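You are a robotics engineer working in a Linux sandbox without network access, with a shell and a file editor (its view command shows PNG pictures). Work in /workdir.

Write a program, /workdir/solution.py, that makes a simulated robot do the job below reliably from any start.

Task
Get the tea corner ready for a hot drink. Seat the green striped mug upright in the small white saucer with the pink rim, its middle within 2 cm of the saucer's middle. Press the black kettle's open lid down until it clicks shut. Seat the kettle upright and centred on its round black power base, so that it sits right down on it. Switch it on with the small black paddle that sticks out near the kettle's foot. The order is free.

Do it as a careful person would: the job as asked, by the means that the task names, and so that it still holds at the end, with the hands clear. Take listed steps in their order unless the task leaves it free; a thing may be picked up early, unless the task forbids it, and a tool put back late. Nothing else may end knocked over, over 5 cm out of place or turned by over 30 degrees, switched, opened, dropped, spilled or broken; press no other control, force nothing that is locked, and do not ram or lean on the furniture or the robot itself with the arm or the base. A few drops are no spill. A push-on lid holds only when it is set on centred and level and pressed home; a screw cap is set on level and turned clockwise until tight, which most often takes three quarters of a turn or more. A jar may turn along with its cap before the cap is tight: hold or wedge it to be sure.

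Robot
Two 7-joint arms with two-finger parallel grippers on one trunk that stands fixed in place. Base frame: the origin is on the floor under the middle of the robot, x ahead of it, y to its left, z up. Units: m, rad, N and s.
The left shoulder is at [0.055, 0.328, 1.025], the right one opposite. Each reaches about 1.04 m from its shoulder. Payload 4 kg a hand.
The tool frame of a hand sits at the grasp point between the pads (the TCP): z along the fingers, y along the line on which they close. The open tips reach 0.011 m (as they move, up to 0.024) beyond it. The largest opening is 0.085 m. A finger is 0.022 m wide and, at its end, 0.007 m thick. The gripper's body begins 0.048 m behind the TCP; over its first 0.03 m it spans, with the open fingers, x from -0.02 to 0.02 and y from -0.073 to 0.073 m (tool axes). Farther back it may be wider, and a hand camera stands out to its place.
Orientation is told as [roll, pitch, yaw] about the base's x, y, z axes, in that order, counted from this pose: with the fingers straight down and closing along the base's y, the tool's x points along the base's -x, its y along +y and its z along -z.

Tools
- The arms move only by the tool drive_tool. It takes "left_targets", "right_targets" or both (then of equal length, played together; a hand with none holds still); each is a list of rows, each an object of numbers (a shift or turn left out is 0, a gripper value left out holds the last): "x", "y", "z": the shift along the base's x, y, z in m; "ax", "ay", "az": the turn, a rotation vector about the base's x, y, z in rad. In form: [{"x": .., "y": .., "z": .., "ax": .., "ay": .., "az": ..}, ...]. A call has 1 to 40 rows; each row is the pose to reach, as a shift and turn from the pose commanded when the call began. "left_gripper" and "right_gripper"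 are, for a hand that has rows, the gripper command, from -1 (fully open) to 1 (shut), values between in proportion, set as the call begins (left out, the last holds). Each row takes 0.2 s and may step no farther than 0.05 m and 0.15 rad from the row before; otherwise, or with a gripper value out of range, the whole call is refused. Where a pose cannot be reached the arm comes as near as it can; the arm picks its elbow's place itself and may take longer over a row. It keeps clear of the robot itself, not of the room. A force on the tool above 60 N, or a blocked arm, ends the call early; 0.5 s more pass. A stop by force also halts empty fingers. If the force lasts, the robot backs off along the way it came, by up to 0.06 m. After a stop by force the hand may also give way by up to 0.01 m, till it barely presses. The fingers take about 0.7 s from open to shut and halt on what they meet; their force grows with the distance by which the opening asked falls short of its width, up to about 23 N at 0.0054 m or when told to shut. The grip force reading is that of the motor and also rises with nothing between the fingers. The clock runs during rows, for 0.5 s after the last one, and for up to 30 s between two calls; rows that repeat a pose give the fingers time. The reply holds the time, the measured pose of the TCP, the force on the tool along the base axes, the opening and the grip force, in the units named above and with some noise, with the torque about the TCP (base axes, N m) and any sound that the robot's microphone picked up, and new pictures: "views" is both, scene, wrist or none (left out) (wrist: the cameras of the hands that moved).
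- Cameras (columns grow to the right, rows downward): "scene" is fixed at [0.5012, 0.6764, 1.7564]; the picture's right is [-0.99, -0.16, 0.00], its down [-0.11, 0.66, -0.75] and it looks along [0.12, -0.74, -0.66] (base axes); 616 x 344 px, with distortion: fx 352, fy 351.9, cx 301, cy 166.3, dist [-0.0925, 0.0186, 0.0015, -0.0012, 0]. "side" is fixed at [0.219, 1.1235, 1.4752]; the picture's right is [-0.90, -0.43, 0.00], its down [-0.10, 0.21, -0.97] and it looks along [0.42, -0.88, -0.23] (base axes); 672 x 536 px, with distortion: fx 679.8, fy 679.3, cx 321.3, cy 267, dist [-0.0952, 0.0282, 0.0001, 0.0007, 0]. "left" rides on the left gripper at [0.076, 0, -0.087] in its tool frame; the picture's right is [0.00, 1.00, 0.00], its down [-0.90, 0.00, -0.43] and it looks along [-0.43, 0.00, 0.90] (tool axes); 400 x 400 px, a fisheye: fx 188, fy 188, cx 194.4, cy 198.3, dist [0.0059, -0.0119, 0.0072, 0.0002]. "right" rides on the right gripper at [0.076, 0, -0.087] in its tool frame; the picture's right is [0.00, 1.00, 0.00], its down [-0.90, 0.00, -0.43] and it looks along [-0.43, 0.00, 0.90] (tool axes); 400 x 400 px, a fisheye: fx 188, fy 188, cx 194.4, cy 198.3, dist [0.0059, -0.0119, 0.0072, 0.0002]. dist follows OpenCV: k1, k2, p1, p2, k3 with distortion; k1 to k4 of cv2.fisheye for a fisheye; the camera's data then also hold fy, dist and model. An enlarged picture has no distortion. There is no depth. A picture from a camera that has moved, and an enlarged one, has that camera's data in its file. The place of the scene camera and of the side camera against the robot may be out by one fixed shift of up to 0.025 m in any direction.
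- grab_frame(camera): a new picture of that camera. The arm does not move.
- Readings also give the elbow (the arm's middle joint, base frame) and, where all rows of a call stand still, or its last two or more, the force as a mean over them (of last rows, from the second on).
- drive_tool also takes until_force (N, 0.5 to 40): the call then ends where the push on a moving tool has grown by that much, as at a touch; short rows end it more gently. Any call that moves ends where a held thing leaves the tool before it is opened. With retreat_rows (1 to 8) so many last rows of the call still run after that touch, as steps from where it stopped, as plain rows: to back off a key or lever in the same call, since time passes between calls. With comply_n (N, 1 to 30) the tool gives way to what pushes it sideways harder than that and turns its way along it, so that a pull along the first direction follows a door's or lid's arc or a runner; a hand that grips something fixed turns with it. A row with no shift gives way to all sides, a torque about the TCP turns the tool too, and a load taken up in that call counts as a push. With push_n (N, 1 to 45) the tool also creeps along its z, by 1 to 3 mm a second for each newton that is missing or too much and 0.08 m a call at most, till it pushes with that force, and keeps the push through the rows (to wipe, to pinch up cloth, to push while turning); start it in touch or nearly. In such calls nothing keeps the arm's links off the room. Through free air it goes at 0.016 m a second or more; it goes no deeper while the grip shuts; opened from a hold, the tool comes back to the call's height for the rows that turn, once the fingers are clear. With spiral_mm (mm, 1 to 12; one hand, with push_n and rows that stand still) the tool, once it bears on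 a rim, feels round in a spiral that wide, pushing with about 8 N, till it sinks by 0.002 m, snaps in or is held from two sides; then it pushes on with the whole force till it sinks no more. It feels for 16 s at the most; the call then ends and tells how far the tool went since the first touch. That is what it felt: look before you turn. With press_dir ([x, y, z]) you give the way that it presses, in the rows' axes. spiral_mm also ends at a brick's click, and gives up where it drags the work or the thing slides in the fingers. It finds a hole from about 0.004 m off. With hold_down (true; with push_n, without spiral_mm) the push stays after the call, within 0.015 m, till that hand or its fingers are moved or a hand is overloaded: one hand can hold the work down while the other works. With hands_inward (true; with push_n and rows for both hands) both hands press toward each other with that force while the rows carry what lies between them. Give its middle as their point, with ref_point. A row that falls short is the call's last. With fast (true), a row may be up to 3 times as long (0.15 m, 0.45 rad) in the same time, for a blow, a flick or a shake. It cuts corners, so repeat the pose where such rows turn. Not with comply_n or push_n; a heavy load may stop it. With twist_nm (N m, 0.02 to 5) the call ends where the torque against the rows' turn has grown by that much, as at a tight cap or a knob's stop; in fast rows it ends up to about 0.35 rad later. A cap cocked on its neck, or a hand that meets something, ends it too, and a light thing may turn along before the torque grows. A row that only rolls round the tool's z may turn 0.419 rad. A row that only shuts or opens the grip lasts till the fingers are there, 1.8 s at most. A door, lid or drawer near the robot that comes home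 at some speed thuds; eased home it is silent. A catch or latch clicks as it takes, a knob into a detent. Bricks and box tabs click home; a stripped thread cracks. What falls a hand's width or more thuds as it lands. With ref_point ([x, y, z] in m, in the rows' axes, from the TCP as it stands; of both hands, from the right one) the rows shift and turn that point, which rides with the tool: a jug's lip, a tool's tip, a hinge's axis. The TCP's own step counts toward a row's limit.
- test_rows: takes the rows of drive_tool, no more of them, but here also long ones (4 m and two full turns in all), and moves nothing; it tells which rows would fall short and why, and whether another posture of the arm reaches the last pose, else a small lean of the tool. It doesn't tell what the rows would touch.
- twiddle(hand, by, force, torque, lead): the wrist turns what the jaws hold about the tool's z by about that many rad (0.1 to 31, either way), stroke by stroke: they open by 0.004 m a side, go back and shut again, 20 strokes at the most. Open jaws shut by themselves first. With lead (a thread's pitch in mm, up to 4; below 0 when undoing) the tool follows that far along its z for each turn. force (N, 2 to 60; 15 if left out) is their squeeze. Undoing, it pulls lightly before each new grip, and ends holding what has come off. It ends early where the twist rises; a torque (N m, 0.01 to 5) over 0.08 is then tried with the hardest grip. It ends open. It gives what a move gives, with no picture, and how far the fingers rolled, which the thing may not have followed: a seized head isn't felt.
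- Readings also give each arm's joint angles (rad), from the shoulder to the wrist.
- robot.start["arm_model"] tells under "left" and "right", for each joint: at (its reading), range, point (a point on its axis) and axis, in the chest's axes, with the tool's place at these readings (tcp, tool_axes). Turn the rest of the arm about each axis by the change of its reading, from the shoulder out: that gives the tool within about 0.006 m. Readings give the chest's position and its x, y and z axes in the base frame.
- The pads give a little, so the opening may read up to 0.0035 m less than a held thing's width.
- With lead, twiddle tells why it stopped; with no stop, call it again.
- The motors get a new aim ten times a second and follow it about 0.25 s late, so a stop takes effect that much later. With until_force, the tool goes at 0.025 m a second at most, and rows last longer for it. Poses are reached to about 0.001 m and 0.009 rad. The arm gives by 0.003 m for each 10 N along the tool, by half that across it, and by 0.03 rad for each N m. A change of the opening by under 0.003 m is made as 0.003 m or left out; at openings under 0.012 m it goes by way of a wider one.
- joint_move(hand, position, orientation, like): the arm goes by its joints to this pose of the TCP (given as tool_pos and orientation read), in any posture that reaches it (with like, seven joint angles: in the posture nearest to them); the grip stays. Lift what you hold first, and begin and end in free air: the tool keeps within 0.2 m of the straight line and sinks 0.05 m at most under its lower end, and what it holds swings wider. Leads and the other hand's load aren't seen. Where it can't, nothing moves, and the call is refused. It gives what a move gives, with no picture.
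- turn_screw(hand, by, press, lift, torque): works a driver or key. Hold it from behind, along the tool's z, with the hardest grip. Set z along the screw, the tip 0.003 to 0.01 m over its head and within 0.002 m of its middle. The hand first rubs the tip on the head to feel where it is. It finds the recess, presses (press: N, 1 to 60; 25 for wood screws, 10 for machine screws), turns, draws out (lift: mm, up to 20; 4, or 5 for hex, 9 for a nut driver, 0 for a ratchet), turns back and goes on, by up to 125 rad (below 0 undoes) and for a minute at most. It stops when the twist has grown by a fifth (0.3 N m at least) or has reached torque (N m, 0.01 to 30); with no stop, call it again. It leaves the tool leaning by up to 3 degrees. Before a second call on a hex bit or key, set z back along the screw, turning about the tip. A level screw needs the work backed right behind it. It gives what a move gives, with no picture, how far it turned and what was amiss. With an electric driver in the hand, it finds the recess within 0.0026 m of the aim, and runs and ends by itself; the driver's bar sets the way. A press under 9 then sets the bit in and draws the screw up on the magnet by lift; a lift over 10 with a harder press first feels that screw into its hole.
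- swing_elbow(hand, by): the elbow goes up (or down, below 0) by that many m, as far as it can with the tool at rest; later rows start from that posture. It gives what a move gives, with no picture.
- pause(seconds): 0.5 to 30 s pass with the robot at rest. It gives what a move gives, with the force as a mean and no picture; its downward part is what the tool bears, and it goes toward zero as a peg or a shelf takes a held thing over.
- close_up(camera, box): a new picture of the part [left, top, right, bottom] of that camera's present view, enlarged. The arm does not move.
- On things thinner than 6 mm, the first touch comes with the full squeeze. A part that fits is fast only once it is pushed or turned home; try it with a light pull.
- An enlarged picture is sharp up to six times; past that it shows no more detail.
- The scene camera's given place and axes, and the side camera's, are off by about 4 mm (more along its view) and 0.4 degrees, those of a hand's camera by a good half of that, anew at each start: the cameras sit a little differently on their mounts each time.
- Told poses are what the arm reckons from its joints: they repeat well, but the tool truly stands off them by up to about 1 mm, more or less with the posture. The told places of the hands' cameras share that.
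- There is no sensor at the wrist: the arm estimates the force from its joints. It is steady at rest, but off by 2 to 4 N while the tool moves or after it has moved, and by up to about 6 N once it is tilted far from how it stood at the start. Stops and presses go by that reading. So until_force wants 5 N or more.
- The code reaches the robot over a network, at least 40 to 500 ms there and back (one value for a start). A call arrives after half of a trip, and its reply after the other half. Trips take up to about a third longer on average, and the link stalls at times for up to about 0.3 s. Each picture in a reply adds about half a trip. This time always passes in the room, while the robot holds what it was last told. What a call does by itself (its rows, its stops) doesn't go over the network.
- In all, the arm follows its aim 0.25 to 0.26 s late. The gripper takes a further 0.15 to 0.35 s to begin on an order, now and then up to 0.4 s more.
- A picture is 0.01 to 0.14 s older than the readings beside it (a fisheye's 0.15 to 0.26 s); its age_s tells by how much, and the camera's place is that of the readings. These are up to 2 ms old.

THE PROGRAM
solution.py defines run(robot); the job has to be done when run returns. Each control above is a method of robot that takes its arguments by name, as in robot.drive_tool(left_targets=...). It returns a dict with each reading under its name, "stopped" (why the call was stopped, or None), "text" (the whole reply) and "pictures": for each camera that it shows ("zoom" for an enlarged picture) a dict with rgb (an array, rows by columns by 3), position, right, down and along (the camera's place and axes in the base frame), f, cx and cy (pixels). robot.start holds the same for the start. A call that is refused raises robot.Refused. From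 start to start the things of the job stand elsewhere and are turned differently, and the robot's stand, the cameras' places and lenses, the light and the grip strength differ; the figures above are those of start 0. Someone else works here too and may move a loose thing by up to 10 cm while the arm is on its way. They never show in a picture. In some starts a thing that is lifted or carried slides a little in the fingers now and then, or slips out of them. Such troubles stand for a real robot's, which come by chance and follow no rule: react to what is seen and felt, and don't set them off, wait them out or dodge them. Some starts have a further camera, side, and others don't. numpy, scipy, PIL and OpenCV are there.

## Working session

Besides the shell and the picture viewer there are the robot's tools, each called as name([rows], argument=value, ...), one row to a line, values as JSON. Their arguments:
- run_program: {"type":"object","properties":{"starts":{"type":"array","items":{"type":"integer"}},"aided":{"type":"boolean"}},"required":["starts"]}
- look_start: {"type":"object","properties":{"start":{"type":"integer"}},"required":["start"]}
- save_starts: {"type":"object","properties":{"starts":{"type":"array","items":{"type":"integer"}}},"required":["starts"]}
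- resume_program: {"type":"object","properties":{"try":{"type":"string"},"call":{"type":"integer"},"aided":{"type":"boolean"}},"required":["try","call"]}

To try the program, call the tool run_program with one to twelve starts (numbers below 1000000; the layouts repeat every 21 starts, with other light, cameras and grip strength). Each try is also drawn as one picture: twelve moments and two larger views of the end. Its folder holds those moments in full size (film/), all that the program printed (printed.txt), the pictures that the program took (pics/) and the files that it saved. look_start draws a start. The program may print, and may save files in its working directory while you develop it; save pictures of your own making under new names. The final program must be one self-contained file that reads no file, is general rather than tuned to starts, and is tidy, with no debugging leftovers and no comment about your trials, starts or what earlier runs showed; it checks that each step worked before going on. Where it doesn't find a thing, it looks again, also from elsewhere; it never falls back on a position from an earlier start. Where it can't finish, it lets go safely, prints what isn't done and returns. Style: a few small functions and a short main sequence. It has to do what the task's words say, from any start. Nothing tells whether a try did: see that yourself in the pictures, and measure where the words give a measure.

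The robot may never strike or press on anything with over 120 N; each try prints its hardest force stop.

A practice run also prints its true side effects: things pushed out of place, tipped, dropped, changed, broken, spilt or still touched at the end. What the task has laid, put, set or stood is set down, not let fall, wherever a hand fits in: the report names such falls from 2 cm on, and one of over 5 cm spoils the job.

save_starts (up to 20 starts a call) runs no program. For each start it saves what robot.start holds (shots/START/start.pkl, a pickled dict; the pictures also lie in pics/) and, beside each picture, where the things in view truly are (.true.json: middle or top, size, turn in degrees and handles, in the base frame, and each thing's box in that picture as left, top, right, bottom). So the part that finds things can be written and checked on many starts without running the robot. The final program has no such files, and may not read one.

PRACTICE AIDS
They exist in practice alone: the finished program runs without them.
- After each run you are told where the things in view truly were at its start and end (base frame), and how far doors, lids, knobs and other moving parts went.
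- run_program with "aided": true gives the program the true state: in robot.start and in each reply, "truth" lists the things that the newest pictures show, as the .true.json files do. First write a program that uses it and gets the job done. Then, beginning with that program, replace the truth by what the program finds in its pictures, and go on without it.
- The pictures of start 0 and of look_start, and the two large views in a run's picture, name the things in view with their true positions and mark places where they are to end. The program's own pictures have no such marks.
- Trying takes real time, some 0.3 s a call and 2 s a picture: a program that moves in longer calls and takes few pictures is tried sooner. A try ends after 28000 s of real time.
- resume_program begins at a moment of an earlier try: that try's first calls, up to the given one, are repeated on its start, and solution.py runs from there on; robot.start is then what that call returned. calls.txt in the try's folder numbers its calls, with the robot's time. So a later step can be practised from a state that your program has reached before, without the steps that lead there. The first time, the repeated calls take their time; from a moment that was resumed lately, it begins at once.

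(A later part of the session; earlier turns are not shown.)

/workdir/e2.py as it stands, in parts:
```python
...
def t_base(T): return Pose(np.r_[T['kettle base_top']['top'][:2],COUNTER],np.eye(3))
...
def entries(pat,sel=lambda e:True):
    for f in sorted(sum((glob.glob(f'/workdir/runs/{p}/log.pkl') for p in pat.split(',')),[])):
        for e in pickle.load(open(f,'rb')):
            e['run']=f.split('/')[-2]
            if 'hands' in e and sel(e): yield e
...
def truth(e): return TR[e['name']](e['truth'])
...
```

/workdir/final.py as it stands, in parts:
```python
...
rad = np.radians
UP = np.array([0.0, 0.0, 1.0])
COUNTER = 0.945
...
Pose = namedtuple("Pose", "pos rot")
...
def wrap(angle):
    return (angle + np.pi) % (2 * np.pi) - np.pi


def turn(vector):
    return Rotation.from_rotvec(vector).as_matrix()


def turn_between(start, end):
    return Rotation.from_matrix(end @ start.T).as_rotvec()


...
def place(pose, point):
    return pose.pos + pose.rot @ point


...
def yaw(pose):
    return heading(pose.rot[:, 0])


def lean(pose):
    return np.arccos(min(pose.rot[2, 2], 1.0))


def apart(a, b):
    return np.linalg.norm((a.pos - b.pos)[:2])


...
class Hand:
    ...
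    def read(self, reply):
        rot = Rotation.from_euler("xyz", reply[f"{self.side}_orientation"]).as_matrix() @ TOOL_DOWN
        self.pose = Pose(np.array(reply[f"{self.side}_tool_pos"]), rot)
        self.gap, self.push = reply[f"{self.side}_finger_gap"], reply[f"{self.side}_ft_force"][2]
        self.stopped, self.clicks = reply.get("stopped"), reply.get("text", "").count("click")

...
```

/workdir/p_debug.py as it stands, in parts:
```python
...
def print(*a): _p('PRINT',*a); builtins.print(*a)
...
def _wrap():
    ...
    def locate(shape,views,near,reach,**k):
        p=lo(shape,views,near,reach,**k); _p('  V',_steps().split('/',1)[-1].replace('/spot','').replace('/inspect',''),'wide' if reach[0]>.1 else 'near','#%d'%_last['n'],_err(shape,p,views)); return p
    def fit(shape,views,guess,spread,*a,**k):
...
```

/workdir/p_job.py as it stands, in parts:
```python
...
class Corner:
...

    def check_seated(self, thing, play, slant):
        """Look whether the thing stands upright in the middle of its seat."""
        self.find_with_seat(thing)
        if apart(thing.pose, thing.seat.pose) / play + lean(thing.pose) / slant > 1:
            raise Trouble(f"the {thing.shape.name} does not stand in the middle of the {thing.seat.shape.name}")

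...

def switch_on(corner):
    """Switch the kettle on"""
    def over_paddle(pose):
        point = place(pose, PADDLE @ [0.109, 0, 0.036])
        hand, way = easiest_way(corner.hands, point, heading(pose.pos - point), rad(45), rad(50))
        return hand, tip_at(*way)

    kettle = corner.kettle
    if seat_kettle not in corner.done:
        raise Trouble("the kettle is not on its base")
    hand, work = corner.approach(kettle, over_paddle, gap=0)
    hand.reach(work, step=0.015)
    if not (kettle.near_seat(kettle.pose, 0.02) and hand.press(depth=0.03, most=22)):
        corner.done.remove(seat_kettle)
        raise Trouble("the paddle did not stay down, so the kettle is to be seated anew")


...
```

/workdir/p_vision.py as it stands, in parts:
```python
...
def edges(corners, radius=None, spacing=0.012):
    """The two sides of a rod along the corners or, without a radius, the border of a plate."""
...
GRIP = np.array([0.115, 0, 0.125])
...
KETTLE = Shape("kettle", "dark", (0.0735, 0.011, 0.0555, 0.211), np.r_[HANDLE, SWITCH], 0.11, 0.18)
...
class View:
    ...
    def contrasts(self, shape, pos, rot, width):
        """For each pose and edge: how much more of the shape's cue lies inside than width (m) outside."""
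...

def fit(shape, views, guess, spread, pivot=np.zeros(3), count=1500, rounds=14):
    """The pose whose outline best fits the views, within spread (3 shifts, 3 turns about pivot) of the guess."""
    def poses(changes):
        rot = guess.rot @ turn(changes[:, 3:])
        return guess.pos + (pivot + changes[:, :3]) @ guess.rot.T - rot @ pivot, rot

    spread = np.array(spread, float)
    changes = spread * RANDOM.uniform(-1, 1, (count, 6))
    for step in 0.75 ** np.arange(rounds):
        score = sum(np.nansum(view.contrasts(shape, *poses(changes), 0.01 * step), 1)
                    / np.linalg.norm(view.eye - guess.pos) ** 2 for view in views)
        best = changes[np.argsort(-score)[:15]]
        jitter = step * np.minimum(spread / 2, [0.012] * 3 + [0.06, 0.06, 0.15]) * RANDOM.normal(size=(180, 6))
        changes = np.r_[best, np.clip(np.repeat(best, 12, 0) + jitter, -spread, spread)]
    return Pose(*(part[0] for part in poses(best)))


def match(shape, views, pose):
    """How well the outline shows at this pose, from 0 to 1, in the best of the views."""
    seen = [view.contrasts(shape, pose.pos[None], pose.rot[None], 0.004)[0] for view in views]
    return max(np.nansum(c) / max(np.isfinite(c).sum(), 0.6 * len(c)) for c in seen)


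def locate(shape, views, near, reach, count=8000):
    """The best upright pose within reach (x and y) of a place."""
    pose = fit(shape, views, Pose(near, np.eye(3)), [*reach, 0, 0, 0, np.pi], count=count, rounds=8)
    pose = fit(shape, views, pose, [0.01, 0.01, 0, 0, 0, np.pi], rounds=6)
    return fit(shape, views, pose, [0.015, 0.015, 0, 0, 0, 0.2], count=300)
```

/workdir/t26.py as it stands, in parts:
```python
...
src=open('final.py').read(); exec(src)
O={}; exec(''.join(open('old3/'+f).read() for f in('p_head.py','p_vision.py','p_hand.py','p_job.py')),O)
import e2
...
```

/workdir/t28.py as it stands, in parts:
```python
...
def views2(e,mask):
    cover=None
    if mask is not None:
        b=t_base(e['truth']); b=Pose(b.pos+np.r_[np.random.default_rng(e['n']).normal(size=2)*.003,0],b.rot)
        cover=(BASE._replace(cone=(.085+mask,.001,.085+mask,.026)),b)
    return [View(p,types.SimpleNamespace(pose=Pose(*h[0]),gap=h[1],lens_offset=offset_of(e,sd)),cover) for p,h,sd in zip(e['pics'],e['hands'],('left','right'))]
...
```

```bash
cd /workdir && cat > t29.py <<'EOF'
from e2 import *
last=None
for e in entries('013*,014*,015*,017*',lambda e:e['name']=='kettle'):
    t=truth(e); h=Pose(*e['hands'][1][0])
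    if 'see_held_kettle' not in e['tag']:
        if 'seat_kettle/approach' in e['tag']: pre=t; fresh=True
        continue
    inhand=t.rot.T@(h.pos-t.pos)-GRIP
    rel=h.rot.T@t.rot
    if fresh: rel0=rel; fresh=False; print(); print(e['run'],'first yaw change %.1f'%np.degrees(wrap(yaw(t)-yaw(pre))),end=': ')
    print('[%.0f %.0f %.0f|%.0f %.0f %.0f]'%(*inhand*1000,*np.degrees(Rotation.from_matrix(rel0.T@rel).as_rotvec())),end=' ')
EOF
python3 t29.py
```

```text
013_start21 first yaw change -1.0: [-0 7 0|0 0 0] [-1 8 1|1 -0 -1] [-2 7 1|1 -1 -1] [-1 7 1|1 -1 -2] [-1 7 1|1 -1 -2] 
013_start38 first yaw change 0.4: [-1 5 1|0 0 0] [-1 5 1|-1 0 2] [-1 6 2|-1 1 1] [-1 4 3|-1 1 1] [-1 5 2|-0 1 -0] [-1 5 2|-0 1 -0] [-1 5 2|0 1 -1] 
014_start25 first yaw change 2.5: [-1 17 1|0 0 0] [-2 17 1|0 -1 0] 
014_start26 first yaw change 1.5: [-2 -10 0|0 0 0] [-0 -9 1|1 -0 -2] [-1 -10 1|1 -0 -2] [-1 -9 1|1 -0 -2] 
014_start29 first yaw change -0.8: [-1 12 1|0 0 0] [-2 13 1|0 0 -1] [-2 12 0|0 1 -1] [-2 12 1|-0 1 -1] 
014_start33 first yaw change -1.6: [-2 12 1|0 0 0] [-2 12 2|-0 1 1] [-1 12 2|-1 1 1] [-2 11 2|-1 1 2] 
014_start40 first yaw change -0.0: [-2 8 1|0 0 0] [-2 8 1|0 0 -1] [-2 7 2|-1 1 1] [-2 8 2|-1 0 2] [-1 7 2|-2 1 2] [-2 8 1|-2 1 2] [-1 7 2|-2 0 2] 
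017_start44 first yaw change -0.4: [-1 0 0|0 0 0] [-1 1 1|1 -0 -1] [-0 -0 0|0 1 -0] [-1 0 1|0 0 0] [-0 -0 1|0 1 0] [-1 -0 7|0 1 0] [-1 -1 8|1 1 0] [-1 -0 7|1 1 -2] 
017_start44 first yaw change -1.3: [-2 1 4|0 0 0] 
017_start44 first yaw change -1.4: [0 -1 2|0 0 0] [-1 -2 2|0 -0 0] [-1 -1 3|0 -1 0] [-1 -2 2|-1 -0 2] [-1 -1 1|-1 -0 1] [-1 -2 3|-0 -0 1] [-0 -1 0|-0 -1 0] [-1 -1 3|-0 -0 1] [-1 -1 2|-0 -0 0] 
017_start44 first yaw change 0.2: [-0 2 1|0 0 0] [-1 -0 1|-0 -0 -0] [-1 1 0|0 -0 -1] [-1 2 0|-0 -0 -1] 
017_start47 first yaw change 1.5: [-0 -5 -1|0 0 0] [0 -5 -1|0 -0 -0] [-1 -5 -1|-0 -0 -1] [-1 -6 -1|0 -1 -1] 
017_start48 first yaw change -0.6: [0 0 0|0 0 0] [-1 1 1|0 -1 0] [-1 1 5|0 -1 -0] [-1 0 5|-1 -1 1] 
017_start52 first yaw change -0.1: [-1 -1 1|0 0 0] [-1 -1 1|0 0 -0] [-1 -0 1|-1 0 1] [-1 -1 1|-1 0 2] [-1 -1 1|-1 0 2] 
017_start52 first yaw change -0.0: [-1 -2 -0|0 0 0] [-1 -3 -0|0 -0 0] [-1 -2 -1|0 -0 0] [-0 -3 0|0 -1 -1] [-1 -2 -0|0 -0 -1] [-1 -2 -0|0 -0 0] [-1 -2 -1|-0 -0 0] [-1 -2 -0|-0 -0 -0] [-1 -2 -0|0 -0 0] 
017_start53 first yaw change -0.5: [-2 3 1|0 0 0] [-1 2 1|0 0 -0] [-1 2 0|0 0 -1] [-1 1 1|0 1 -0] 
017_start56 first yaw change -0.4: [-1 0 0|0 0 0] [-2 -1 1|1 -1 -1] [-1 -0 1|1 -1 -2] [-1 -1 0|1 -0 -1] [-2 -1 1|0 -1 -0] [-1 -1 0|-0 -1 2] 
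```

```bash
cd /workdir && cat > t30.py <<'EOF'
from t28 import *
SP=[[0.004,0.008,0.04,0.02,0.12,0.05],[0.004,0.008,0.04,0.02,0.12,0.05],[0.004,0.008,0.04,0.02,0.12,0.035],[0.004,0.008,0.04,0.02,0.12,0.08]]
def one(e):
    t=truth(e); out=[]; rg=np.random.default_rng(e['n'])
    rot=t.rot@turn(rad([.5,2,1])*rg.normal(size=3)); h=e['hands'][1][0][0]
    # remove the old runs' larger pre-grasp error
    y=(t.rot.T@(h-t.pos)-GRIP)[1]; h=h-t.rot[:,1]*(y-np.clip(y,-.004,.004))
    for mask,sp in zip((None,0.002,0.002,.002),SP):
        v=views2(e,mask); g=Pose(h-rot@GRIP,rot)
        p=fit(KETTLE,v,g,sp,GRIP,3000,14)
        out.append(np.r_[(p.pos-t.pos)*1000,np.degrees(turn_between(t.rot,p.rot)),match(KETTLE,v,p)])
    return e['run'],e['n'],np.array(out)
if __name__=='__main__':
    es=[e for e in entries('013*,014*,017*') if 'see_held_kettle' in e['tag'] and 'kettle base_top' in e['truth'] and apart(truth(e),t_base(e['truth']))<.06]
    R=Pool(2).map(one,es)
    for r,n,o in R:
        if np.linalg.norm(o[1:,:2],axis=1).max()>5: print(r,n,' | '.join('%3.0f %3.0f %3.0f y%3.0f m%.2f'%(*x[:3],x[5],x[6]) for x in o))
    A=np.array([o for _,_,o in R]); d=np.linalg.norm(A[...,:2],axis=-1)
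    print(len(R),'mean',d.mean(0).round(1),'p90',np.percentile(d,90,0).round(1),'max',d.max(0).round(1),'min match',A[...,6].min(0))
EOF
OMP_NUM_THREADS=1 timeout 570 python3 t30.py
```

```text
017_start44 71  -2  -0   0 y -1 m0.48 |  -3   4  -0 y -0 m0.58 |  -2   1   0 y -1 m0.59 |  -1   3   1 y -0 m0.59
017_start44 76   2   2   1 y -2 m0.44 |   2   5   0 y -1 m0.62 |   0   3  -0 y -1 m0.62 |   1   6  -1 y -0 m0.63
017_start44 145   2   1   2 y -1 m0.37 |   4   1   3 y -2 m0.30 |  -6   4  -6 y -3 m0.39 |   3   1   3 y -0 m0.32
017_start44 213  -8   9  -6 y  1 m0.30 |  -3   7  -2 y  1 m0.48 |  -5  10  -6 y  1 m0.46 | -10  19  -9 y  4 m0.42
017_start44 250  -2   8   1 y  2 m0.38 |   1   2   0 y -2 m0.59 |  -2   5  -1 y -0 m0.61 | -10  20  -4 y  4 m0.44
017_start44 255  -5  10  -1 y  1 m0.45 |  -1   2  -0 y -1 m0.62 |  -1   3  -1 y -0 m0.61 |  -8  22  -3 y  4 m0.47
017_start44 287  -2   5   1 y  0 m0.45 |  -1   6   1 y  0 m0.47 |  -2   5   0 y  0 m0.48 |  -1   8  -0 y  0 m0.49
017_start44 295   2   3   1 y -1 m0.43 |   4   9   2 y  2 m0.60 |  -1   0   0 y -0 m0.53 |   1   2   1 y -1 m0.54
017_start44 300   2   2   1 y -0 m0.43 |  -1   4   0 y -0 m0.51 |  -0  -2   1 y -1 m0.51 |   2   5   1 y -0 m0.50
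017_start47 52   2   4   2 y  0 m0.69 |   1   6   3 y -1 m0.75 |   2   3   3 y  1 m0.69 |   2  -1  -2 y -0 m0.76
017_start47 57   1   5   3 y  0 m0.64 |   2   4   3 y  1 m0.70 |   2   2   3 y -0 m0.71 |   2   5   3 y  1 m0.70
017_start48 61   4   4  -2 y -1 m0.54 |  -0   5  -4 y  1 m0.65 |   0   9  -4 y  3 m0.69 |   0   5  -4 y  1 m0.65
017_start52 61   0  11  -3 y  4 m0.45 |  -1   8  -4 y  4 m0.61 |  -2   7  -4 y  3 m0.63 |  -2   8  -4 y  3 m0.60
017_start52 66  -2   9  -3 y  2 m0.44 |  -3   1  -2 y  0 m0.67 |  -2   7  -3 y  1 m0.68 |  -2  10  -4 y  4 m0.64
017_start52 71  -4   8  -4 y  1 m0.42 |  -2   5  -3 y  0 m0.67 |  -3   5  -3 y  1 m0.66 |  -6   9  -5 y  1 m0.63
017_start52 207 -10   7  -5 y  3 m0.45 |  -8  12  -5 y  2 m0.67 | -11  10  -5 y  2 m0.64 |  -8  11  -4 y  4 m0.65
017_start52 210  -2   7   1 y  2 m0.59 |  -7  13  -5 y  3 m0.65 | -10  10  -5 y  3 m0.63 |  -6  10  -4 y  4 m0.63
017_start52 215  -5   8  -4 y  2 m0.40 |  -3   4  -3 y  0 m0.65 |  -3   5  -3 y -0 m0.65 |  -4  -0  -2 y  0 m0.63
017_start52 220  -5   5  -3 y  2 m0.44 |  -2   4  -2 y  2 m0.62 |   2   3   3 y  1 m0.53 |  -0   5  -2 y  0 m0.63
017_start52 225  -6   9  -5 y  1 m0.47 |   2  -1   4 y  0 m0.51 |  -4   3  -3 y -0 m0.65 |  -2   1  -2 y -1 m0.69
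017_start52 230  -6   9  -5 y  2 m0.45 |  -3   5  -3 y -0 m0.69 |  -3   7  -3 y  1 m0.66 |  -2   3  -2 y -1 m0.71
017_start52 235  -4   8  -4 y  4 m0.44 |  -3   2  -3 y  1 m0.63 |  -3   8  -4 y  3 m0.60 |  -3   0  -2 y  0 m0.64
017_start52 240  -4   9  -4 y  3 m0.42 |  -6  11  -5 y  2 m0.61 |  -4   3  -3 y  1 m0.66 |  -4   4  -3 y  0 m0.67
017_start52 245  -2  10  -3 y  4 m0.45 |  -4   7  -3 y  0 m0.64 |  -3   6  -3 y  3 m0.60 |  -2   3  -2 y -0 m0.66
017_start53 61   1   1  -1 y -0 m0.52 |   2  -0  -0 y -1 m0.68 |   5   3   1 y  1 m0.67 |   2   2   0 y  0 m0.68
017_start56 75   3   3   2 y  0 m0.55 |   2   2   2 y -1 m0.67 |   1   5   1 y  1 m0.68 |   3   1   2 y -0 m0.67
61 mean [5.  3.9 4.1 4.5] p90 [10.7  7.6  7.6 10. ] max [12.5 14.7 15.  23.5] min match [0.29869514 0.30402567 0.39060462 0.32132208]
```

```bash
cd /workdir && cat > t31.py <<'EOF'
from t28 import *
def one(e):
    t=truth(e); v=views2(e,.002); out=[]
    for vv in (v[:1],v[1:]):
        p=fit(KETTLE,vv,t,[0.006,0.008,0.008,0.03,0.07,0.05],GRIP,2000,14)
        out.append(np.r_[t.rot.T@(place(p,GRIP)-place(t,GRIP))*1000,np.degrees(t.rot.T@turn_between(t.rot,p.rot)),match(KETTLE,vv,t),match(KETTLE,vv,p),1/np.linalg.norm(vv[0].eye-t.pos)**2,np.isfinite(vv[0].contrasts(KETTLE,t.pos[None],t.rot[None],.002)).sum()])
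    return e['run'],e['n'],np.array(out),e['truth']['kettle']['tilt']
if __name__=='__main__':
    es=[e for e in entries('013*,014*,017*') if 'see_held_kettle' in e['tag'] and 'kettle base_top' in e['truth'] and apart(truth(e),t_base(e['truth']))<.06]
    seen={}; sel=[]
    for e in es:
        seen[e['run']]=seen.get(e['run'],0)+1
        if seen[e['run']]<=2: sel.append(e)
    for r,n,o,tl in Pool(2).map(one,sel): print(r,n,'tilt',tl,' | '.join('%3.0f %3.0f %3.0f r%4.1f %4.1f %4.1f m%.2f>%.2f w%.0f n%d'%tuple(x) for x in o))
EOF
OMP_NUM_THREADS=1 timeout 570 python3 t31.py; grep OFFSETS runs/017*/log.txt
```

```text
013_start21 53 tilt 1  -2  -2   0 r-0.7 -0.1 -0.0 m0.69>0.73 w5 n79 |   1   2   0 r-0.7  1.0 -1.1 m0.34>0.36 w14 n51
013_start21 60 tilt 1  -3   1  -0 r-0.2 -0.1  0.9 m0.70>0.75 w5 n75 |   2   2   1 r-1.4  0.1  0.2 m0.30>0.32 w14 n47
013_start38 52 tilt 1  -1  -1   1 r-0.3 -0.6 -0.5 m0.73>0.74 w5 n80 |   3   2   0 r-0.9  0.7 -0.0 m0.29>0.28 w13 n44
013_start38 59 tilt 1  -1   1   0 r-1.1 -0.4  0.6 m0.75>0.74 w5 n76 |   3   1   2 r-1.1 -0.2  1.0 m0.25>0.23 w13 n42
014_start26 53 tilt 1  -3   1   2 r-0.2 -1.4 -1.2 m0.69>0.77 w5 n97 |  -4   2  -1 r 1.7  2.2  1.6 m0.28>0.28 w14 n27
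014_start26 62 tilt 1  -3   2   2 r 0.1 -1.2 -0.5 m0.68>0.76 w5 n96 |  -2  -0   1 r 1.6  0.7  1.1 m0.29>0.29 w14 n27
014_start29 52 tilt 2  -0   1   1 r-0.6  0.1  0.4 m0.74>0.75 w5 n77 |  -1   1   1 r 0.3  0.7  0.7 m0.33>0.32 w14 n38
014_start29 59 tilt 2  -1   3   1 r-0.8 -0.9  1.4 m0.72>0.72 w5 n73 |  -2  -2  -0 r-1.5  1.9 -1.8 m0.30>0.34 w14 n38
014_start33 52 tilt 1   2  -1  -0 r 0.1 -0.5 -0.6 m0.71>0.75 w5 n77 |  -1   3   2 r-0.5  0.1  0.9 m0.29>0.27 w14 n41
014_start33 59 tilt 0   1  -1   1 r 0.0 -0.7 -0.8 m0.73>0.75 w5 n75 |  -0   3   3 r-1.5 -1.2  1.0 m0.22>0.24 w14 n39
014_start40 52 tilt 1  -2  -1   1 r-1.2  0.0 -0.7 m0.64>0.68 w5 n77 |  -2   1   3 r 0.2 -0.4 -0.7 m0.25>0.27 w14 n46
014_start40 59 tilt 1  -2   2  -0 r-1.1  0.7  0.4 m0.69>0.71 w5 n76 |  -1   1   4 r-1.6 -1.1  0.6 m0.22>0.24 w14 n45
017_start44 61 tilt 0  -1  -1  -3 r 0.1  0.3 -0.4 m0.58>0.62 w5 n78 |   4   0  -0 r 0.4  0.3 -0.8 m0.24>0.27 w14 n41
017_start44 66 tilt 1  -3   5  -3 r-0.4 -0.5  0.4 m0.58>0.65 w5 n77 |   4   0   1 r-1.6 -0.2  0.1 m0.23>0.27 w14 n44
017_start47 52 tilt 0  -3   1   1 r-0.6 -1.0 -0.9 m0.69>0.77 w5 n100 |  -3   1   1 r 1.7  1.3  1.5 m0.26>0.26 w14 n29
017_start47 57 tilt 1  -4  -0   2 r-0.3 -1.2 -0.9 m0.71>0.78 w5 n97 |  -2   0   1 r 1.1  1.5  2.2 m0.26>0.26 w14 n26
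017_start48 61 tilt 1  -1  -5   1 r 1.4 -1.2  1.9 m0.52>0.72 w5 n79 |  -1   0   0 r-1.0  0.2 -0.0 m0.22>0.23 w14 n41
017_start48 66 tilt 2  -2   1  -3 r 0.9 -0.2  2.0 m0.55>0.66 w5 n76 |   3   2   3 r-1.0 -4.0  2.9 m0.22>0.25 w14 n41
017_start52 61 tilt 0   1  -4  -1 r 1.7 -1.8  2.9 m0.46>0.67 w5 n78 |   1   1   3 r-0.1 -4.0  2.1 m0.23>0.22 w14 n44
017_start52 66 tilt 1  -1  -0  -1 r-0.6 -0.8  0.0 m0.68>0.73 w5 n77 |   1  -0   3 r-0.4 -3.8  2.6 m0.21>0.26 w14 n42
017_start53 61 tilt 0  -1  -1  -2 r-0.6  0.6 -0.8 m0.65>0.69 w5 n81 |   2   2   0 r-0.6 -0.5  0.2 m0.26>0.27 w14 n46
017_start53 66 tilt 0  -0  -3  -0 r-0.2  0.1 -0.6 m0.60>0.63 w5 n75 |   1   0   1 r-1.0 -0.7 -0.1 m0.26>0.28 w14 n45
017_start56 60 tilt 1  -2   5  -4 r-0.1  0.5  1.7 m0.70>0.73 w5 n78 |  -1   1   1 r-1.6  1.3  0.2 m0.27>0.28 w14 n44
017_start56 65 tilt 1  -0   2  -1 r-0.5 -0.2  0.3 m0.70>0.72 w5 n76 |   1   2   2 r-1.7 -0.2  0.2 m0.27>0.27 w14 n42
runs/017_start44/log.txt:0 OFFSETS [array([0.8, 1.2, 0.8]), array([ 1.2, -1.6, -3.6])]
runs/017_start47/log.txt:0 OFFSETS [array([-1.2,  0. ,  3.2]), array([-3.2,  0. ,  3.2])]
runs/017_start48/log.txt:0 OFFSETS [array([-0.4,  0. , -4.8]), array([-0.4,  2.8,  0.8])]
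runs/017_start52/log.txt:0 OFFSETS [array([-2.8,  0.8,  1.2]), array([ 1.2, -0.4,  2.8])]
runs/017_start53/log.txt:0 OFFSETS [array([ 2.4, -0.8, -4.4]), array([0.4, 0.8, 0. ])]
runs/017_start56/log.txt:0 OFFSETS [array([ 1.2,  1.6, -2.4]), array([-2. ,  1.2,  2.4])]
```

```bash
cd /workdir && python3 - <<'EOF'
s=open('p_vision.py').read()
s=s.replace('''def fit(shape, views, guess, spread, pivot=np.zeros(3), count=1500, rounds=14):
    """The pose whose outline best fits the views, within spread (3 shifts, 3 turns about pivot) of the guess."""
''','''def fit(shape, views, guess, spread, pivot=np.zeros(3), count=1500, rounds=14, trust=0.0):
    """The pose whose outline best fits the views, within spread (3 shifts, 3 turns about pivot) of the guess.

    A pose at the end of one spread loses the share `trust` of its score.
    """
''')
s=s.replace('''        best = changes[np.argsort(-score)[:15]]
''','''        best = changes[np.argsort(-score * (1 - trust * ((changes / (spread + 1e-9)) ** 2).sum(1)))[:15]]
''')
open('p_vision.py','w').write(s)
EOF
cat > t30.py <<'EOF'
from t28 import *
def knob(z0=.2285,r=.0135):
    return np.r_[edges([[-.012,0,.216],[-.012,0,.230]],.005,.005),edges([[-.012,0,.233],[-.012,0,.241]],r,.004)]
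K2=KETTLE._replace(edges=np.r_[KETTLE.edges,knob()])
S1=[0.004,0.008,0.04,0.02,0.12,0.05]; S2=[0.004,0.01,0.04,0.03,0.15,0.08]
CF=[(KETTLE,S1,.03),(KETTLE,S1,.07),(KETTLE,S2,.1),(K2,S1,.05)]
def one(e):
    t=truth(e); out=[]; rg=np.random.default_rng(e['n'])
    rot=t.rot@turn(rad([.5,2,1.2])*rg.normal(size=3)); h=e['hands'][1][0][0]
    y=(t.rot.T@(h-t.pos)-GRIP)[1]; h=h-t.rot[:,1]*(y-np.clip(y,-.004,.004))
    v=views2(e,.002); g=Pose(h-rot@GRIP,rot)
    for sh,sp,tr in CF:
        p=fit(sh,v,g,sp,GRIP,3000,14,tr)
        out.append(np.r_[(p.pos-t.pos)*1000,np.degrees(turn_between(t.rot,p.rot)),match(KETTLE,v,p)])
    p=g; out.append(np.r_[(p.pos-t.pos)*1000,np.degrees(turn_between(t.rot,p.rot)),match(KETTLE,v,p)])
    return e['run'],e['n'],np.array(out)
if __name__=='__main__':
    es=[e for e in entries('013*,014*,017*') if 'see_held_kettle' in e['tag'] and 'kettle base_top' in e['truth'] and apart(truth(e),t_base(e['truth']))<.06]
    R=Pool(2).map(one,es)
    for r,n,o in R:
        if np.linalg.norm(o[:-1,:2],axis=1).max()>6: print(r,n,' | '.join('%3.0f %3.0f %3.0f y%3.0f m%.2f'%(*x[:3],x[5],x[6]) for x in o))
    A=np.array([o for _,_,o in R]); d=np.linalg.norm(A[...,:2],axis=-1)
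    print(len(R),'mean',d.mean(0).round(1),'p90',np.percentile(d,90,0).round(1),'max',d.max(0).round(1),'min match',A[...,6].min(0),'bias',A[...,:3].mean(0).round(1))
EOF
OMP_NUM_THREADS=1 timeout 570 python3 t30.py
```

```text
017_start44 145   3  -5   4 y -3 m0.33 |   4   2   3 y -1 m0.31 |   4   2   2 y -1 m0.30 |   5   3   1 y -1 m0.27 |   0  -5   5 y -2 m0.31
017_start44 213  -6  10  -5 y  2 m0.46 |  -1   3  -1 y -0 m0.47 |  -1   3  -1 y -0 m0.48 |  -3   4  -1 y  1 m0.45 |  -4   2  -2 y -0 m0.47
017_start48 61   1   5  -4 y  1 m0.65 |   0   6  -4 y  1 m0.65 |   0   5  -4 y  1 m0.65 |   3   3  -1 y -0 m0.62 |  -3   3   1 y  1 m0.44
017_start52 61  -2   9  -4 y  3 m0.61 |  -2   8  -4 y  3 m0.61 |  -0   9  -4 y  3 m0.62 |  -1   4  -3 y  0 m0.59 |  -2   4  -3 y  1 m0.59
017_start52 207 -10   9  -5 y  3 m0.65 |  -9   6  -5 y  1 m0.71 |  -3   2  -3 y -0 m0.74 |  -9   8  -5 y  2 m0.69 |  -5   5  -6 y  0 m0.72
017_start52 210 -10  10  -5 y  2 m0.64 |  -8   9  -5 y  2 m0.67 |  -4  11  -4 y  4 m0.64 | -10  10  -5 y  2 m0.65 |   1   5  -2 y  1 m0.71
017_start52 245  -2   6  -3 y  3 m0.60 |  -3   2  -2 y  1 m0.64 |  -2   3  -2 y  1 m0.64 |  -3   4  -2 y  1 m0.64 |   4   5   1 y  2 m0.49
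61 mean [3.5 2.8 2.8 3.  5.1] p90 [5.6 4.3 4.3 4.8 8.6] max [14.1 11.8 11.9 14.  13.2] min match [0.33287818 0.30983857 0.29659031 0.27422595 0.2634566 ] bias [[-0.5  2.3 -0.3]
 [-0.2  1.7 -0.2]
 [ 0.   1.6 -0. ]
 [-0.4  1.9 -0.3]
 [ 0.9 -0.2  1.8]]
```

```bash
cd /workdir && cat > t32.py <<'EOF'
from t28 import *
def wmatch(shape,views,pose,ref):
    return sum(np.nansum(v.contrasts(shape,pose.pos[None],pose.rot[None],.002))/np.linalg.norm(v.eye-ref.pos)**2 for v in views)
def one(e):
    t=truth(e); out=[]; v=views2(e,.002); b=t_base(e['truth'])
    near=np.r_[t.pos[:2]+np.random.default_rng(e['n']).normal(size=2)*.004,COUNTER+(.016 if apart(t,b)<.06 else 0)]
    u=locate(KETTLE,v,near,(.03,.03),count=2000); ps=[u]
    for tr in (0.,.15):
        ps.append(fit(KETTLE,v,u,[.03,.03,.015,.4,.4,.3],KETTLE.middle*UP,6000,16,tr))
    for p in ps: out.append(np.r_[np.linalg.norm(p.pos-t.pos)*1000,np.degrees(np.linalg.norm(turn_between(t.rot,p.rot))),match(KETTLE,v,p),wmatch(KETTLE,v,p,u)/wmatch(KETTLE,v,u,u)])
    return e['run'],e['n'],e['tag'],np.degrees(lean(t)),np.array(out),match(KETTLE,v,t)
if __name__=='__main__':
    es=[e for e in entries('013*,014*,015*,017*') if e['name']=='kettle' and e['at'] and 'held' not in e['tag'] and 'kettle base_top' in e['truth'] and apart(truth(e),t_base(e['truth']))<.12]
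    R=Pool(2).map(one,es); pickle.dump(R,open('t32.pkl','wb'))
    for r,n,tag,l,o,m in R: print(r,n,tag.replace('/spot','').replace('/inspect','').replace('seat_kettle','sk').replace('switch_on','sw').replace('approach','ap').replace('check_seated','ck')[:8].ljust(8),'L%2.0f m%.2f'%(l,m),' | '.join('%2.0f %2.0f m%.2f g%.2f'%tuple(x) for x in o))
EOF
OMP_NUM_THREADS=1 timeout 575 python3 t32.py
```

```text
013_start21 79 sk/ck/ck L 0 m0.86  3  1 m0.87 g1.00 |  4  1 m0.88 g1.00 |  4  1 m0.87 g1.00
013_start21 161 sw/ap    L 0 m0.77  2  1 m0.79 g1.00 |  3  1 m0.79 g1.05 |  2  1 m0.79 g1.02
013_start38 92 sk/ck/ck L 0 m0.83  3  1 m0.86 g1.00 |  3  1 m0.86 g1.00 |  3  1 m0.86 g1.00
013_start38 213 sw/ap    L 0 m0.83  3  0 m0.87 g1.00 |  5  2 m0.85 g1.01 |  5  1 m0.86 g1.02
014_start25 58 sk/find  L21 m0.74 39 32 m0.31 g1.00 |  6  9 m0.65 g2.24 | 18 18 m0.59 g1.63
014_start25 60 sk/find  L21 m0.76 48 21 m0.39 g1.00 | 10  2 m0.65 g2.00 |  5  4 m0.62 g2.02
014_start25 66 sk/find  L21 m0.71 32 21 m0.56 g1.00 | 10  2 m0.68 g1.91 |  4  4 m0.68 g1.83
014_start25 68 sk/find  L21 m0.69 33 21 m0.59 g1.00 | 12  3 m0.69 g1.89 |  5  3 m0.67 g1.84
014_start25 80 sk/ap    L21 m0.75 38 21 m0.37 g1.00 |  5  1 m0.68 g2.99 |  7  1 m0.67 g2.91
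014_start25 82 sk/ap    L21 m0.76 38 22 m0.48 g1.00 |  5  1 m0.68 g3.10 |  5  1 m0.67 g3.04
014_start25 90 sk/find  L21 m0.76 39 32 m0.32 g1.00 |  6  8 m0.65 g2.16 | 11 11 m0.65 g2.13
014_start25 96 sk/find  L21 m0.72 32 21 m0.58 g1.00 |  8  1 m0.69 g1.89 | 11  1 m0.72 g1.54
014_start25 98 sk/find  L21 m0.70 32 21 m0.57 g1.00 | 10  2 m0.69 g1.86 |  4  4 m0.70 g1.84
014_start25 110 sk/ap    L21 m0.74 34 21 m0.39 g1.00 |  5  1 m0.70 g2.77 |  7  4 m0.69 g2.47
014_start25 112 sk/ap    L21 m0.75 40 25 m0.37 g1.00 | 27 17 m0.68 g2.35 | 20 25 m0.50 g1.72
014_start25 174 sw/ap    L21 m0.63 34 23 m0.39 g1.00 |  5  3 m0.67 g2.26 | 17  4 m0.60 g1.94
014_start26 76 sk/ck/ck L 0 m0.72  4  0 m0.82 g1.00 |  4  1 m0.82 g1.01 |  5  1 m0.79 g1.01
014_start26 165 sw/ap    L 0 m0.79  1  0 m0.83 g1.00 |  3  1 m0.84 g1.03 |  3  1 m0.85 g1.03
014_start29 71 sk/ck/ck L 3 m0.84 10  7 m0.66 g1.00 |  2  1 m0.84 g1.54 |  1  1 m0.85 g1.53
014_start29 88 sk/find  L 3 m0.86  8  4 m0.73 g1.00 |  3  1 m0.86 g1.28 |  3  1 m0.82 g1.26
014_start29 98 sk/ap    L 3 m0.85  7  5 m0.67 g1.00 |  3  1 m0.86 g1.57 |  2  1 m0.87 g1.59
014_start29 107 sk/find  L 4 m0.80  8  4 m0.73 g1.00 |  1  1 m0.79 g1.22 |  2  1 m0.80 g1.22
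014_start29 117 sk/ap    L 4 m0.83  7  5 m0.65 g1.00 |  3  1 m0.86 g1.59 |  3  1 m0.85 g1.61
014_start29 242 sw/ap    L 4 m0.85  8  4 m0.82 g1.00 |  1  0 m0.86 g1.10 |  1  1 m0.87 g1.10
014_start29 256 sw/ap    L 4 m0.87  8  4 m0.83 g1.00 |  2  1 m0.87 g1.11 |  2  1 m0.89 g1.09
014_start29 269 sw/ap    L 4 m0.88  8  4 m0.83 g1.00 |  2  0 m0.88 g1.10 |  2  1 m0.90 g1.10
014_start33 73 sk/ck/ck L 0 m0.86  1  1 m0.85 g1.00 |  2  1 m0.87 g1.02 |  2  1 m0.87 g1.02
014_start33 138 sw/ap    L 0 m0.88  3  1 m0.84 g1.00 |  2  1 m0.87 g1.03 |  2  1 m0.87 g1.03
014_start40 98 sk/ck/ck L 0 m0.86  2  0 m0.87 g1.00 |  3  1 m0.88 g1.01 |  3  1 m0.88 g1.00
014_start40 162 sw/ap    L 0 m0.78  2  0 m0.79 g1.00 |  5  1 m0.79 g0.99 |  2  1 m0.79 g1.01
017_start44 98 sk/ck/ck L 3 m0.75 12  3 m0.65 g1.00 |  3  1 m0.85 g1.44 |  3  0 m0.84 g1.44
017_start44 113 sk/find  L 3 m0.43 11  4 m0.50 g1.00 | 12  5 m0.49 g1.04 |  6  2 m0.51 g1.10
017_start44 117 sk/find  L 3 m0.44 11  3 m0.50 g1.00 | 13  2 m0.50 g1.06 | 11  5 m0.54 g1.09
017_start44 121 sk/find  L 3 m0.56 14  3 m0.47 g1.00 | 16  7 m0.63 g1.13 |  8  2 m0.58 g1.14
017_start44 125 sk/find  L 3 m0.53 13  3 m0.46 g1.00 |  9  2 m0.52 g1.14 | 10  2 m0.53 g1.15
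017_start44 133 sk/ap    L 3 m0.70  8  4 m0.68 g1.00 |  5  1 m0.80 g1.39 |  5  1 m0.80 g1.38
017_start44 136 sk/ap    L 3 m0.58 11  3 m0.51 g1.00 |  3  1 m0.62 g1.38 |  4  1 m0.61 g1.38
017_start44 140 sk/ap    L 3 m0.52 41 15 m0.49 g1.00 | 14  5 m0.49 g1.10 | 42 16 m0.51 g1.04
017_start44 153 sk/find  L 3 m0.52 11  4 m0.52 g1.00 | 18  9 m0.57 g0.95 |  7  1 m0.61 g1.27
017_start44 157 sk/find  L 3 m0.51 10  3 m0.54 g1.00 |  5  1 m0.63 g1.41 |  6  1 m0.61 g1.40
017_start44 161 sk/find  L 3 m0.50 12  3 m0.43 g1.00 | 19  7 m0.61 g1.26 |  5  1 m0.49 g1.25
017_start44 165 sk/find  L 3 m0.50 12  3 m0.43 g1.00 |  7  2 m0.51 g1.27 |  6  1 m0.49 g1.26
017_start44 171 sk/find  L 3 m0.52 12  3 m0.59 g1.00 | 27  9 m0.51 g1.06 | 12  3 m0.62 g1.04
017_start44 175 sk/find  L 3 m0.51 12  3 m0.57 g1.00 |  4  3 m0.65 g1.16 |  6  2 m0.65 g1.16
017_start44 181 sk/find  L 3 m0.31 11  4 m0.40 g1.00 | 45  9 m0.41 g0.99 |  6  1 m0.44 g1.33
017_start44 185 sk/find  L 3 m0.36 11  4 m0.43 g1.00 | 45  5 m0.44 g1.02 |  8  1 m0.50 g1.29
017_start44 191 sk/find  L 3 m0.51 13  3 m0.57 g1.00 |  7  1 m0.62 g1.18 |  8  2 m0.64 g1.16
017_start44 195 sk/find  L 3 m0.50 14  3 m0.57 g1.00 |  6  1 m0.64 g1.31 |  6  1 m0.62 g1.29
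017_start44 205 sk/ap    L 3 m0.71 11  3 m0.72 g1.00 |  4  1 m0.81 g1.24 |  4  0 m0.78 g1.21
017_start44 208 sk/ap    L 3 m0.64  9  3 m0.55 g1.00 |  2  1 m0.67 g1.27 |  4  1 m0.64 g1.25
017_start44 269 sk/find  L 0 m0.59  6  2 m0.64 g1.00 |  8  1 m0.68 g1.05 |  8  1 m0.67 g1.06
017_start44 273 sk/find  L 0 m0.60  6  2 m0.64 g1.00 |  7  1 m0.68 g1.06 |  7  1 m0.69 g1.06
017_start44 279 sk/ap    L 0 m0.85  4  1 m0.90 g1.00 |  4  1 m0.90 g1.02 |  4  1 m0.90 g1.02
017_start44 282 sk/ap    L 0 m0.78  4  0 m0.82 g1.00 |  3  1 m0.82 g1.00 |  3  1 m0.82 g1.00
017_start44 308 sk/ck/ck L 0 m0.85  4  0 m0.89 g1.00 |  3  1 m0.90 g1.02 |  3  1 m0.90 g1.02
017_start44 369 sw/ap    L 0 m0.73  2  1 m0.76 g1.00 |  6  2 m0.78 g1.00 |  4  1 m0.78 g1.02
017_start44 373 sw/ap    L 0 m0.77  3  0 m0.77 g1.00 |  6  2 m0.79 g1.01 |  5  1 m0.78 g1.01
017_start44 376 sw/ap    L 0 m0.47  4  1 m0.52 g1.00 |  4  1 m0.52 g1.02 |  1  2 m0.55 g1.04
017_start44 380 sw/ap    L 0 m0.47  4  1 m0.53 g1.00 |  7  3 m0.55 g1.04 |  4  2 m0.51 g1.04
017_start47 65 sk/ck/ck L 0 m0.75  3  0 m0.81 g1.00 |  2  1 m0.84 g1.03 |  2  1 m0.83 g1.03
017_start47 139 sw/ap    L 0 m0.69  2  0 m0.74 g1.00 |  2  1 m0.78 g1.02 |  1  1 m0.77 g1.03
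017_start47 142 sw/ap    L 0 m0.59  3  1 m0.76 g1.00 | 26 10 m0.61 g1.00 |  3  1 m0.73 g0.99
017_start48 74 sk/ck/ck L 0 m0.88  4  1 m0.87 g1.00 |  3  1 m0.88 g1.07 |  2  1 m0.89 g1.06
017_start48 135 sw/ap    L 0 m0.90  2  1 m0.88 g1.00 |  3  1 m0.90 g1.04 |  3  1 m0.89 g1.05
017_start48 138 sw/ap    L 0 m0.60  0  1 m0.60 g1.00 |  4  1 m0.64 g1.08 |  4  1 m0.62 g1.07
017_start48 142 sw/ap    L 0 m0.63  0  1 m0.62 g1.00 |  3  1 m0.66 g1.14 |  4  1 m0.62 g1.10
017_start52 79 sk/ck/ck L 0 m0.86  3  0 m0.89 g1.00 |  4  1 m0.88 g0.99 |  4  1 m0.89 g1.00
017_start52 133 sw/ap    L 0 m0.72  1  1 m0.76 g1.00 |  2  0 m0.77 g0.98 |  2  1 m0.77 g1.00
017_start52 137 sw/ap    L 0 m0.73  1  1 m0.75 g1.00 |  4  2 m0.75 g0.99 |  4  2 m0.75 g0.99
017_start52 140 sw/ap    L 0 m0.55  1  0 m0.57 g1.00 | 14  5 m0.52 g0.96 |  2  1 m0.57 g1.01
017_start52 144 sw/ap    L 0 m0.56  2  2 m0.57 g1.00 |  5  2 m0.53 g0.97 |  3  2 m0.59 g1.05
017_start52 147 sw/ap/fi L 0 m0.76  1  1 m0.76 g1.00 |  7  4 m0.83 g0.97 |  1  1 m0.75 g0.99
017_start52 151 sw/ap/fi L 0 m0.78  2  0 m0.79 g1.00 |  2  1 m0.79 g1.00 |  2  0 m0.79 g0.99
017_start52 156 sw/ap    L 0 m0.73  1  1 m0.73 g1.00 |  4  2 m0.69 g0.99 |  3  2 m0.69 g0.98
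017_start52 160 sw/ap    L 0 m0.70  0  1 m0.72 g1.00 |  3  2 m0.69 g0.99 |  1  1 m0.71 g0.96
017_start52 163 sw/ap    L 0 m0.56  1  0 m0.57 g1.00 |  4  1 m0.58 g1.02 |  3  1 m0.58 g1.02
017_start52 167 sw/ap    L 0 m0.56  1  0 m0.58 g1.00 |  2  1 m0.60 g1.03 |  4  2 m0.58 g1.02
017_start52 181 sk/find  L 0 m0.81  3  0 m0.83 g1.00 |  4  1 m0.81 g1.02 |  4  1 m0.81 g1.01
017_start52 185 sk/find  L 0 m0.80  3  0 m0.76 g1.00 |  3  0 m0.79 g1.02 |  2  0 m0.79 g1.01
017_start52 195 sk/ap    L 0 m0.81  3  1 m0.83 g1.00 |  3  1 m0.82 g1.01 |  4  1 m0.81 g1.01
017_start52 198 sk/ap    L 0 m0.82  2  0 m0.83 g1.00 |  4  2 m0.80 g1.05 |  4  1 m0.78 g1.05
017_start52 202 sk/ap    L 0 m0.82  2  0 m0.83 g1.00 |  4  1 m0.81 g1.02 |  4  2 m0.81 g1.03
017_start52 253 sk/ck/ck L 0 m0.80  3  0 m0.86 g1.00 |  4  0 m0.86 g1.00 |  3  0 m0.86 g1.00
017_start52 266 sw/ap    L 0 m0.75  2  0 m0.76 g1.00 |  3  1 m0.76 g1.03 |  3  1 m0.78 g1.04
017_start52 270 sw/ap    L 0 m0.74  1  1 m0.73 g1.00 |  2  1 m0.73 g0.98 |  2  0 m0.74 g0.98
017_start52 273 sw/ap    L 0 m0.55  1  0 m0.55 g1.00 | 11  6 m0.49 g0.98 |  3  1 m0.59 g1.07
017_start52 277 sw/ap    L 0 m0.55  1  1 m0.60 g1.00 |  5  2 m0.60 g1.00 |  5  2 m0.59 g1.00
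017_start52 280 sw/ap/fi L 0 m0.76  1  0 m0.78 g1.00 |  2  1 m0.77 g0.99 |  2  0 m0.77 g1.02
017_start52 285 sw/ap    L 0 m0.63  2  2 m0.69 g1.00 |  1  1 m0.68 g1.01 |  3  2 m0.72 g0.97
017_start52 289 sw/ap    L 0 m0.68  1  1 m0.69 g1.00 |  2  1 m0.70 g1.01 |  2  1 m0.70 g1.01
017_start52 292 sw/ap    L 0 m0.55  2  1 m0.62 g1.00 | 10  4 m0.52 g0.92 |  3  1 m0.62 g1.02
017_start53 74 sk/ck/ck L 0 m0.88  2  1 m0.88 g1.00 |  2  0 m0.89 g1.04 |  2  0 m0.89 g1.05
017_start53 148 sw/ap    L 0 m0.76  3  0 m0.78 g1.00 |  3  1 m0.84 g1.03 |  4  1 m0.84 g1.03
017_start53 152 sw/ap    L 0 m0.74  3  0 m0.76 g1.00 |  3  1 m0.78 g1.01 |  3  1 m0.78 g1.02
017_start53 155 sw/ap    L 0 m0.52  2  0 m0.51 g1.00 |  4  2 m0.51 g1.07 |  6  2 m0.53 g1.01
017_start56 83 sk/ck/ck L 0 m0.85  0  1 m0.87 g1.00 |  2  1 m0.88 g1.03 |  1  1 m0.88 g1.03
017_start56 141 sw/ap    L 0 m0.79  2  1 m0.79 g1.00 |  3  2 m0.81 g1.00 |  2  1 m0.80 g1.02
017_start56 144 sw/ap    L 0 m0.52  2  1 m0.54 g1.00 |  6  3 m0.51 g0.97 |  1  1 m0.56 g1.01
017_start56 148 sw/ap    L 0 m0.52  3  1 m0.53 g1.00 |  1  1 m0.56 g0.98 |  3  2 m0.53 g0.99
```

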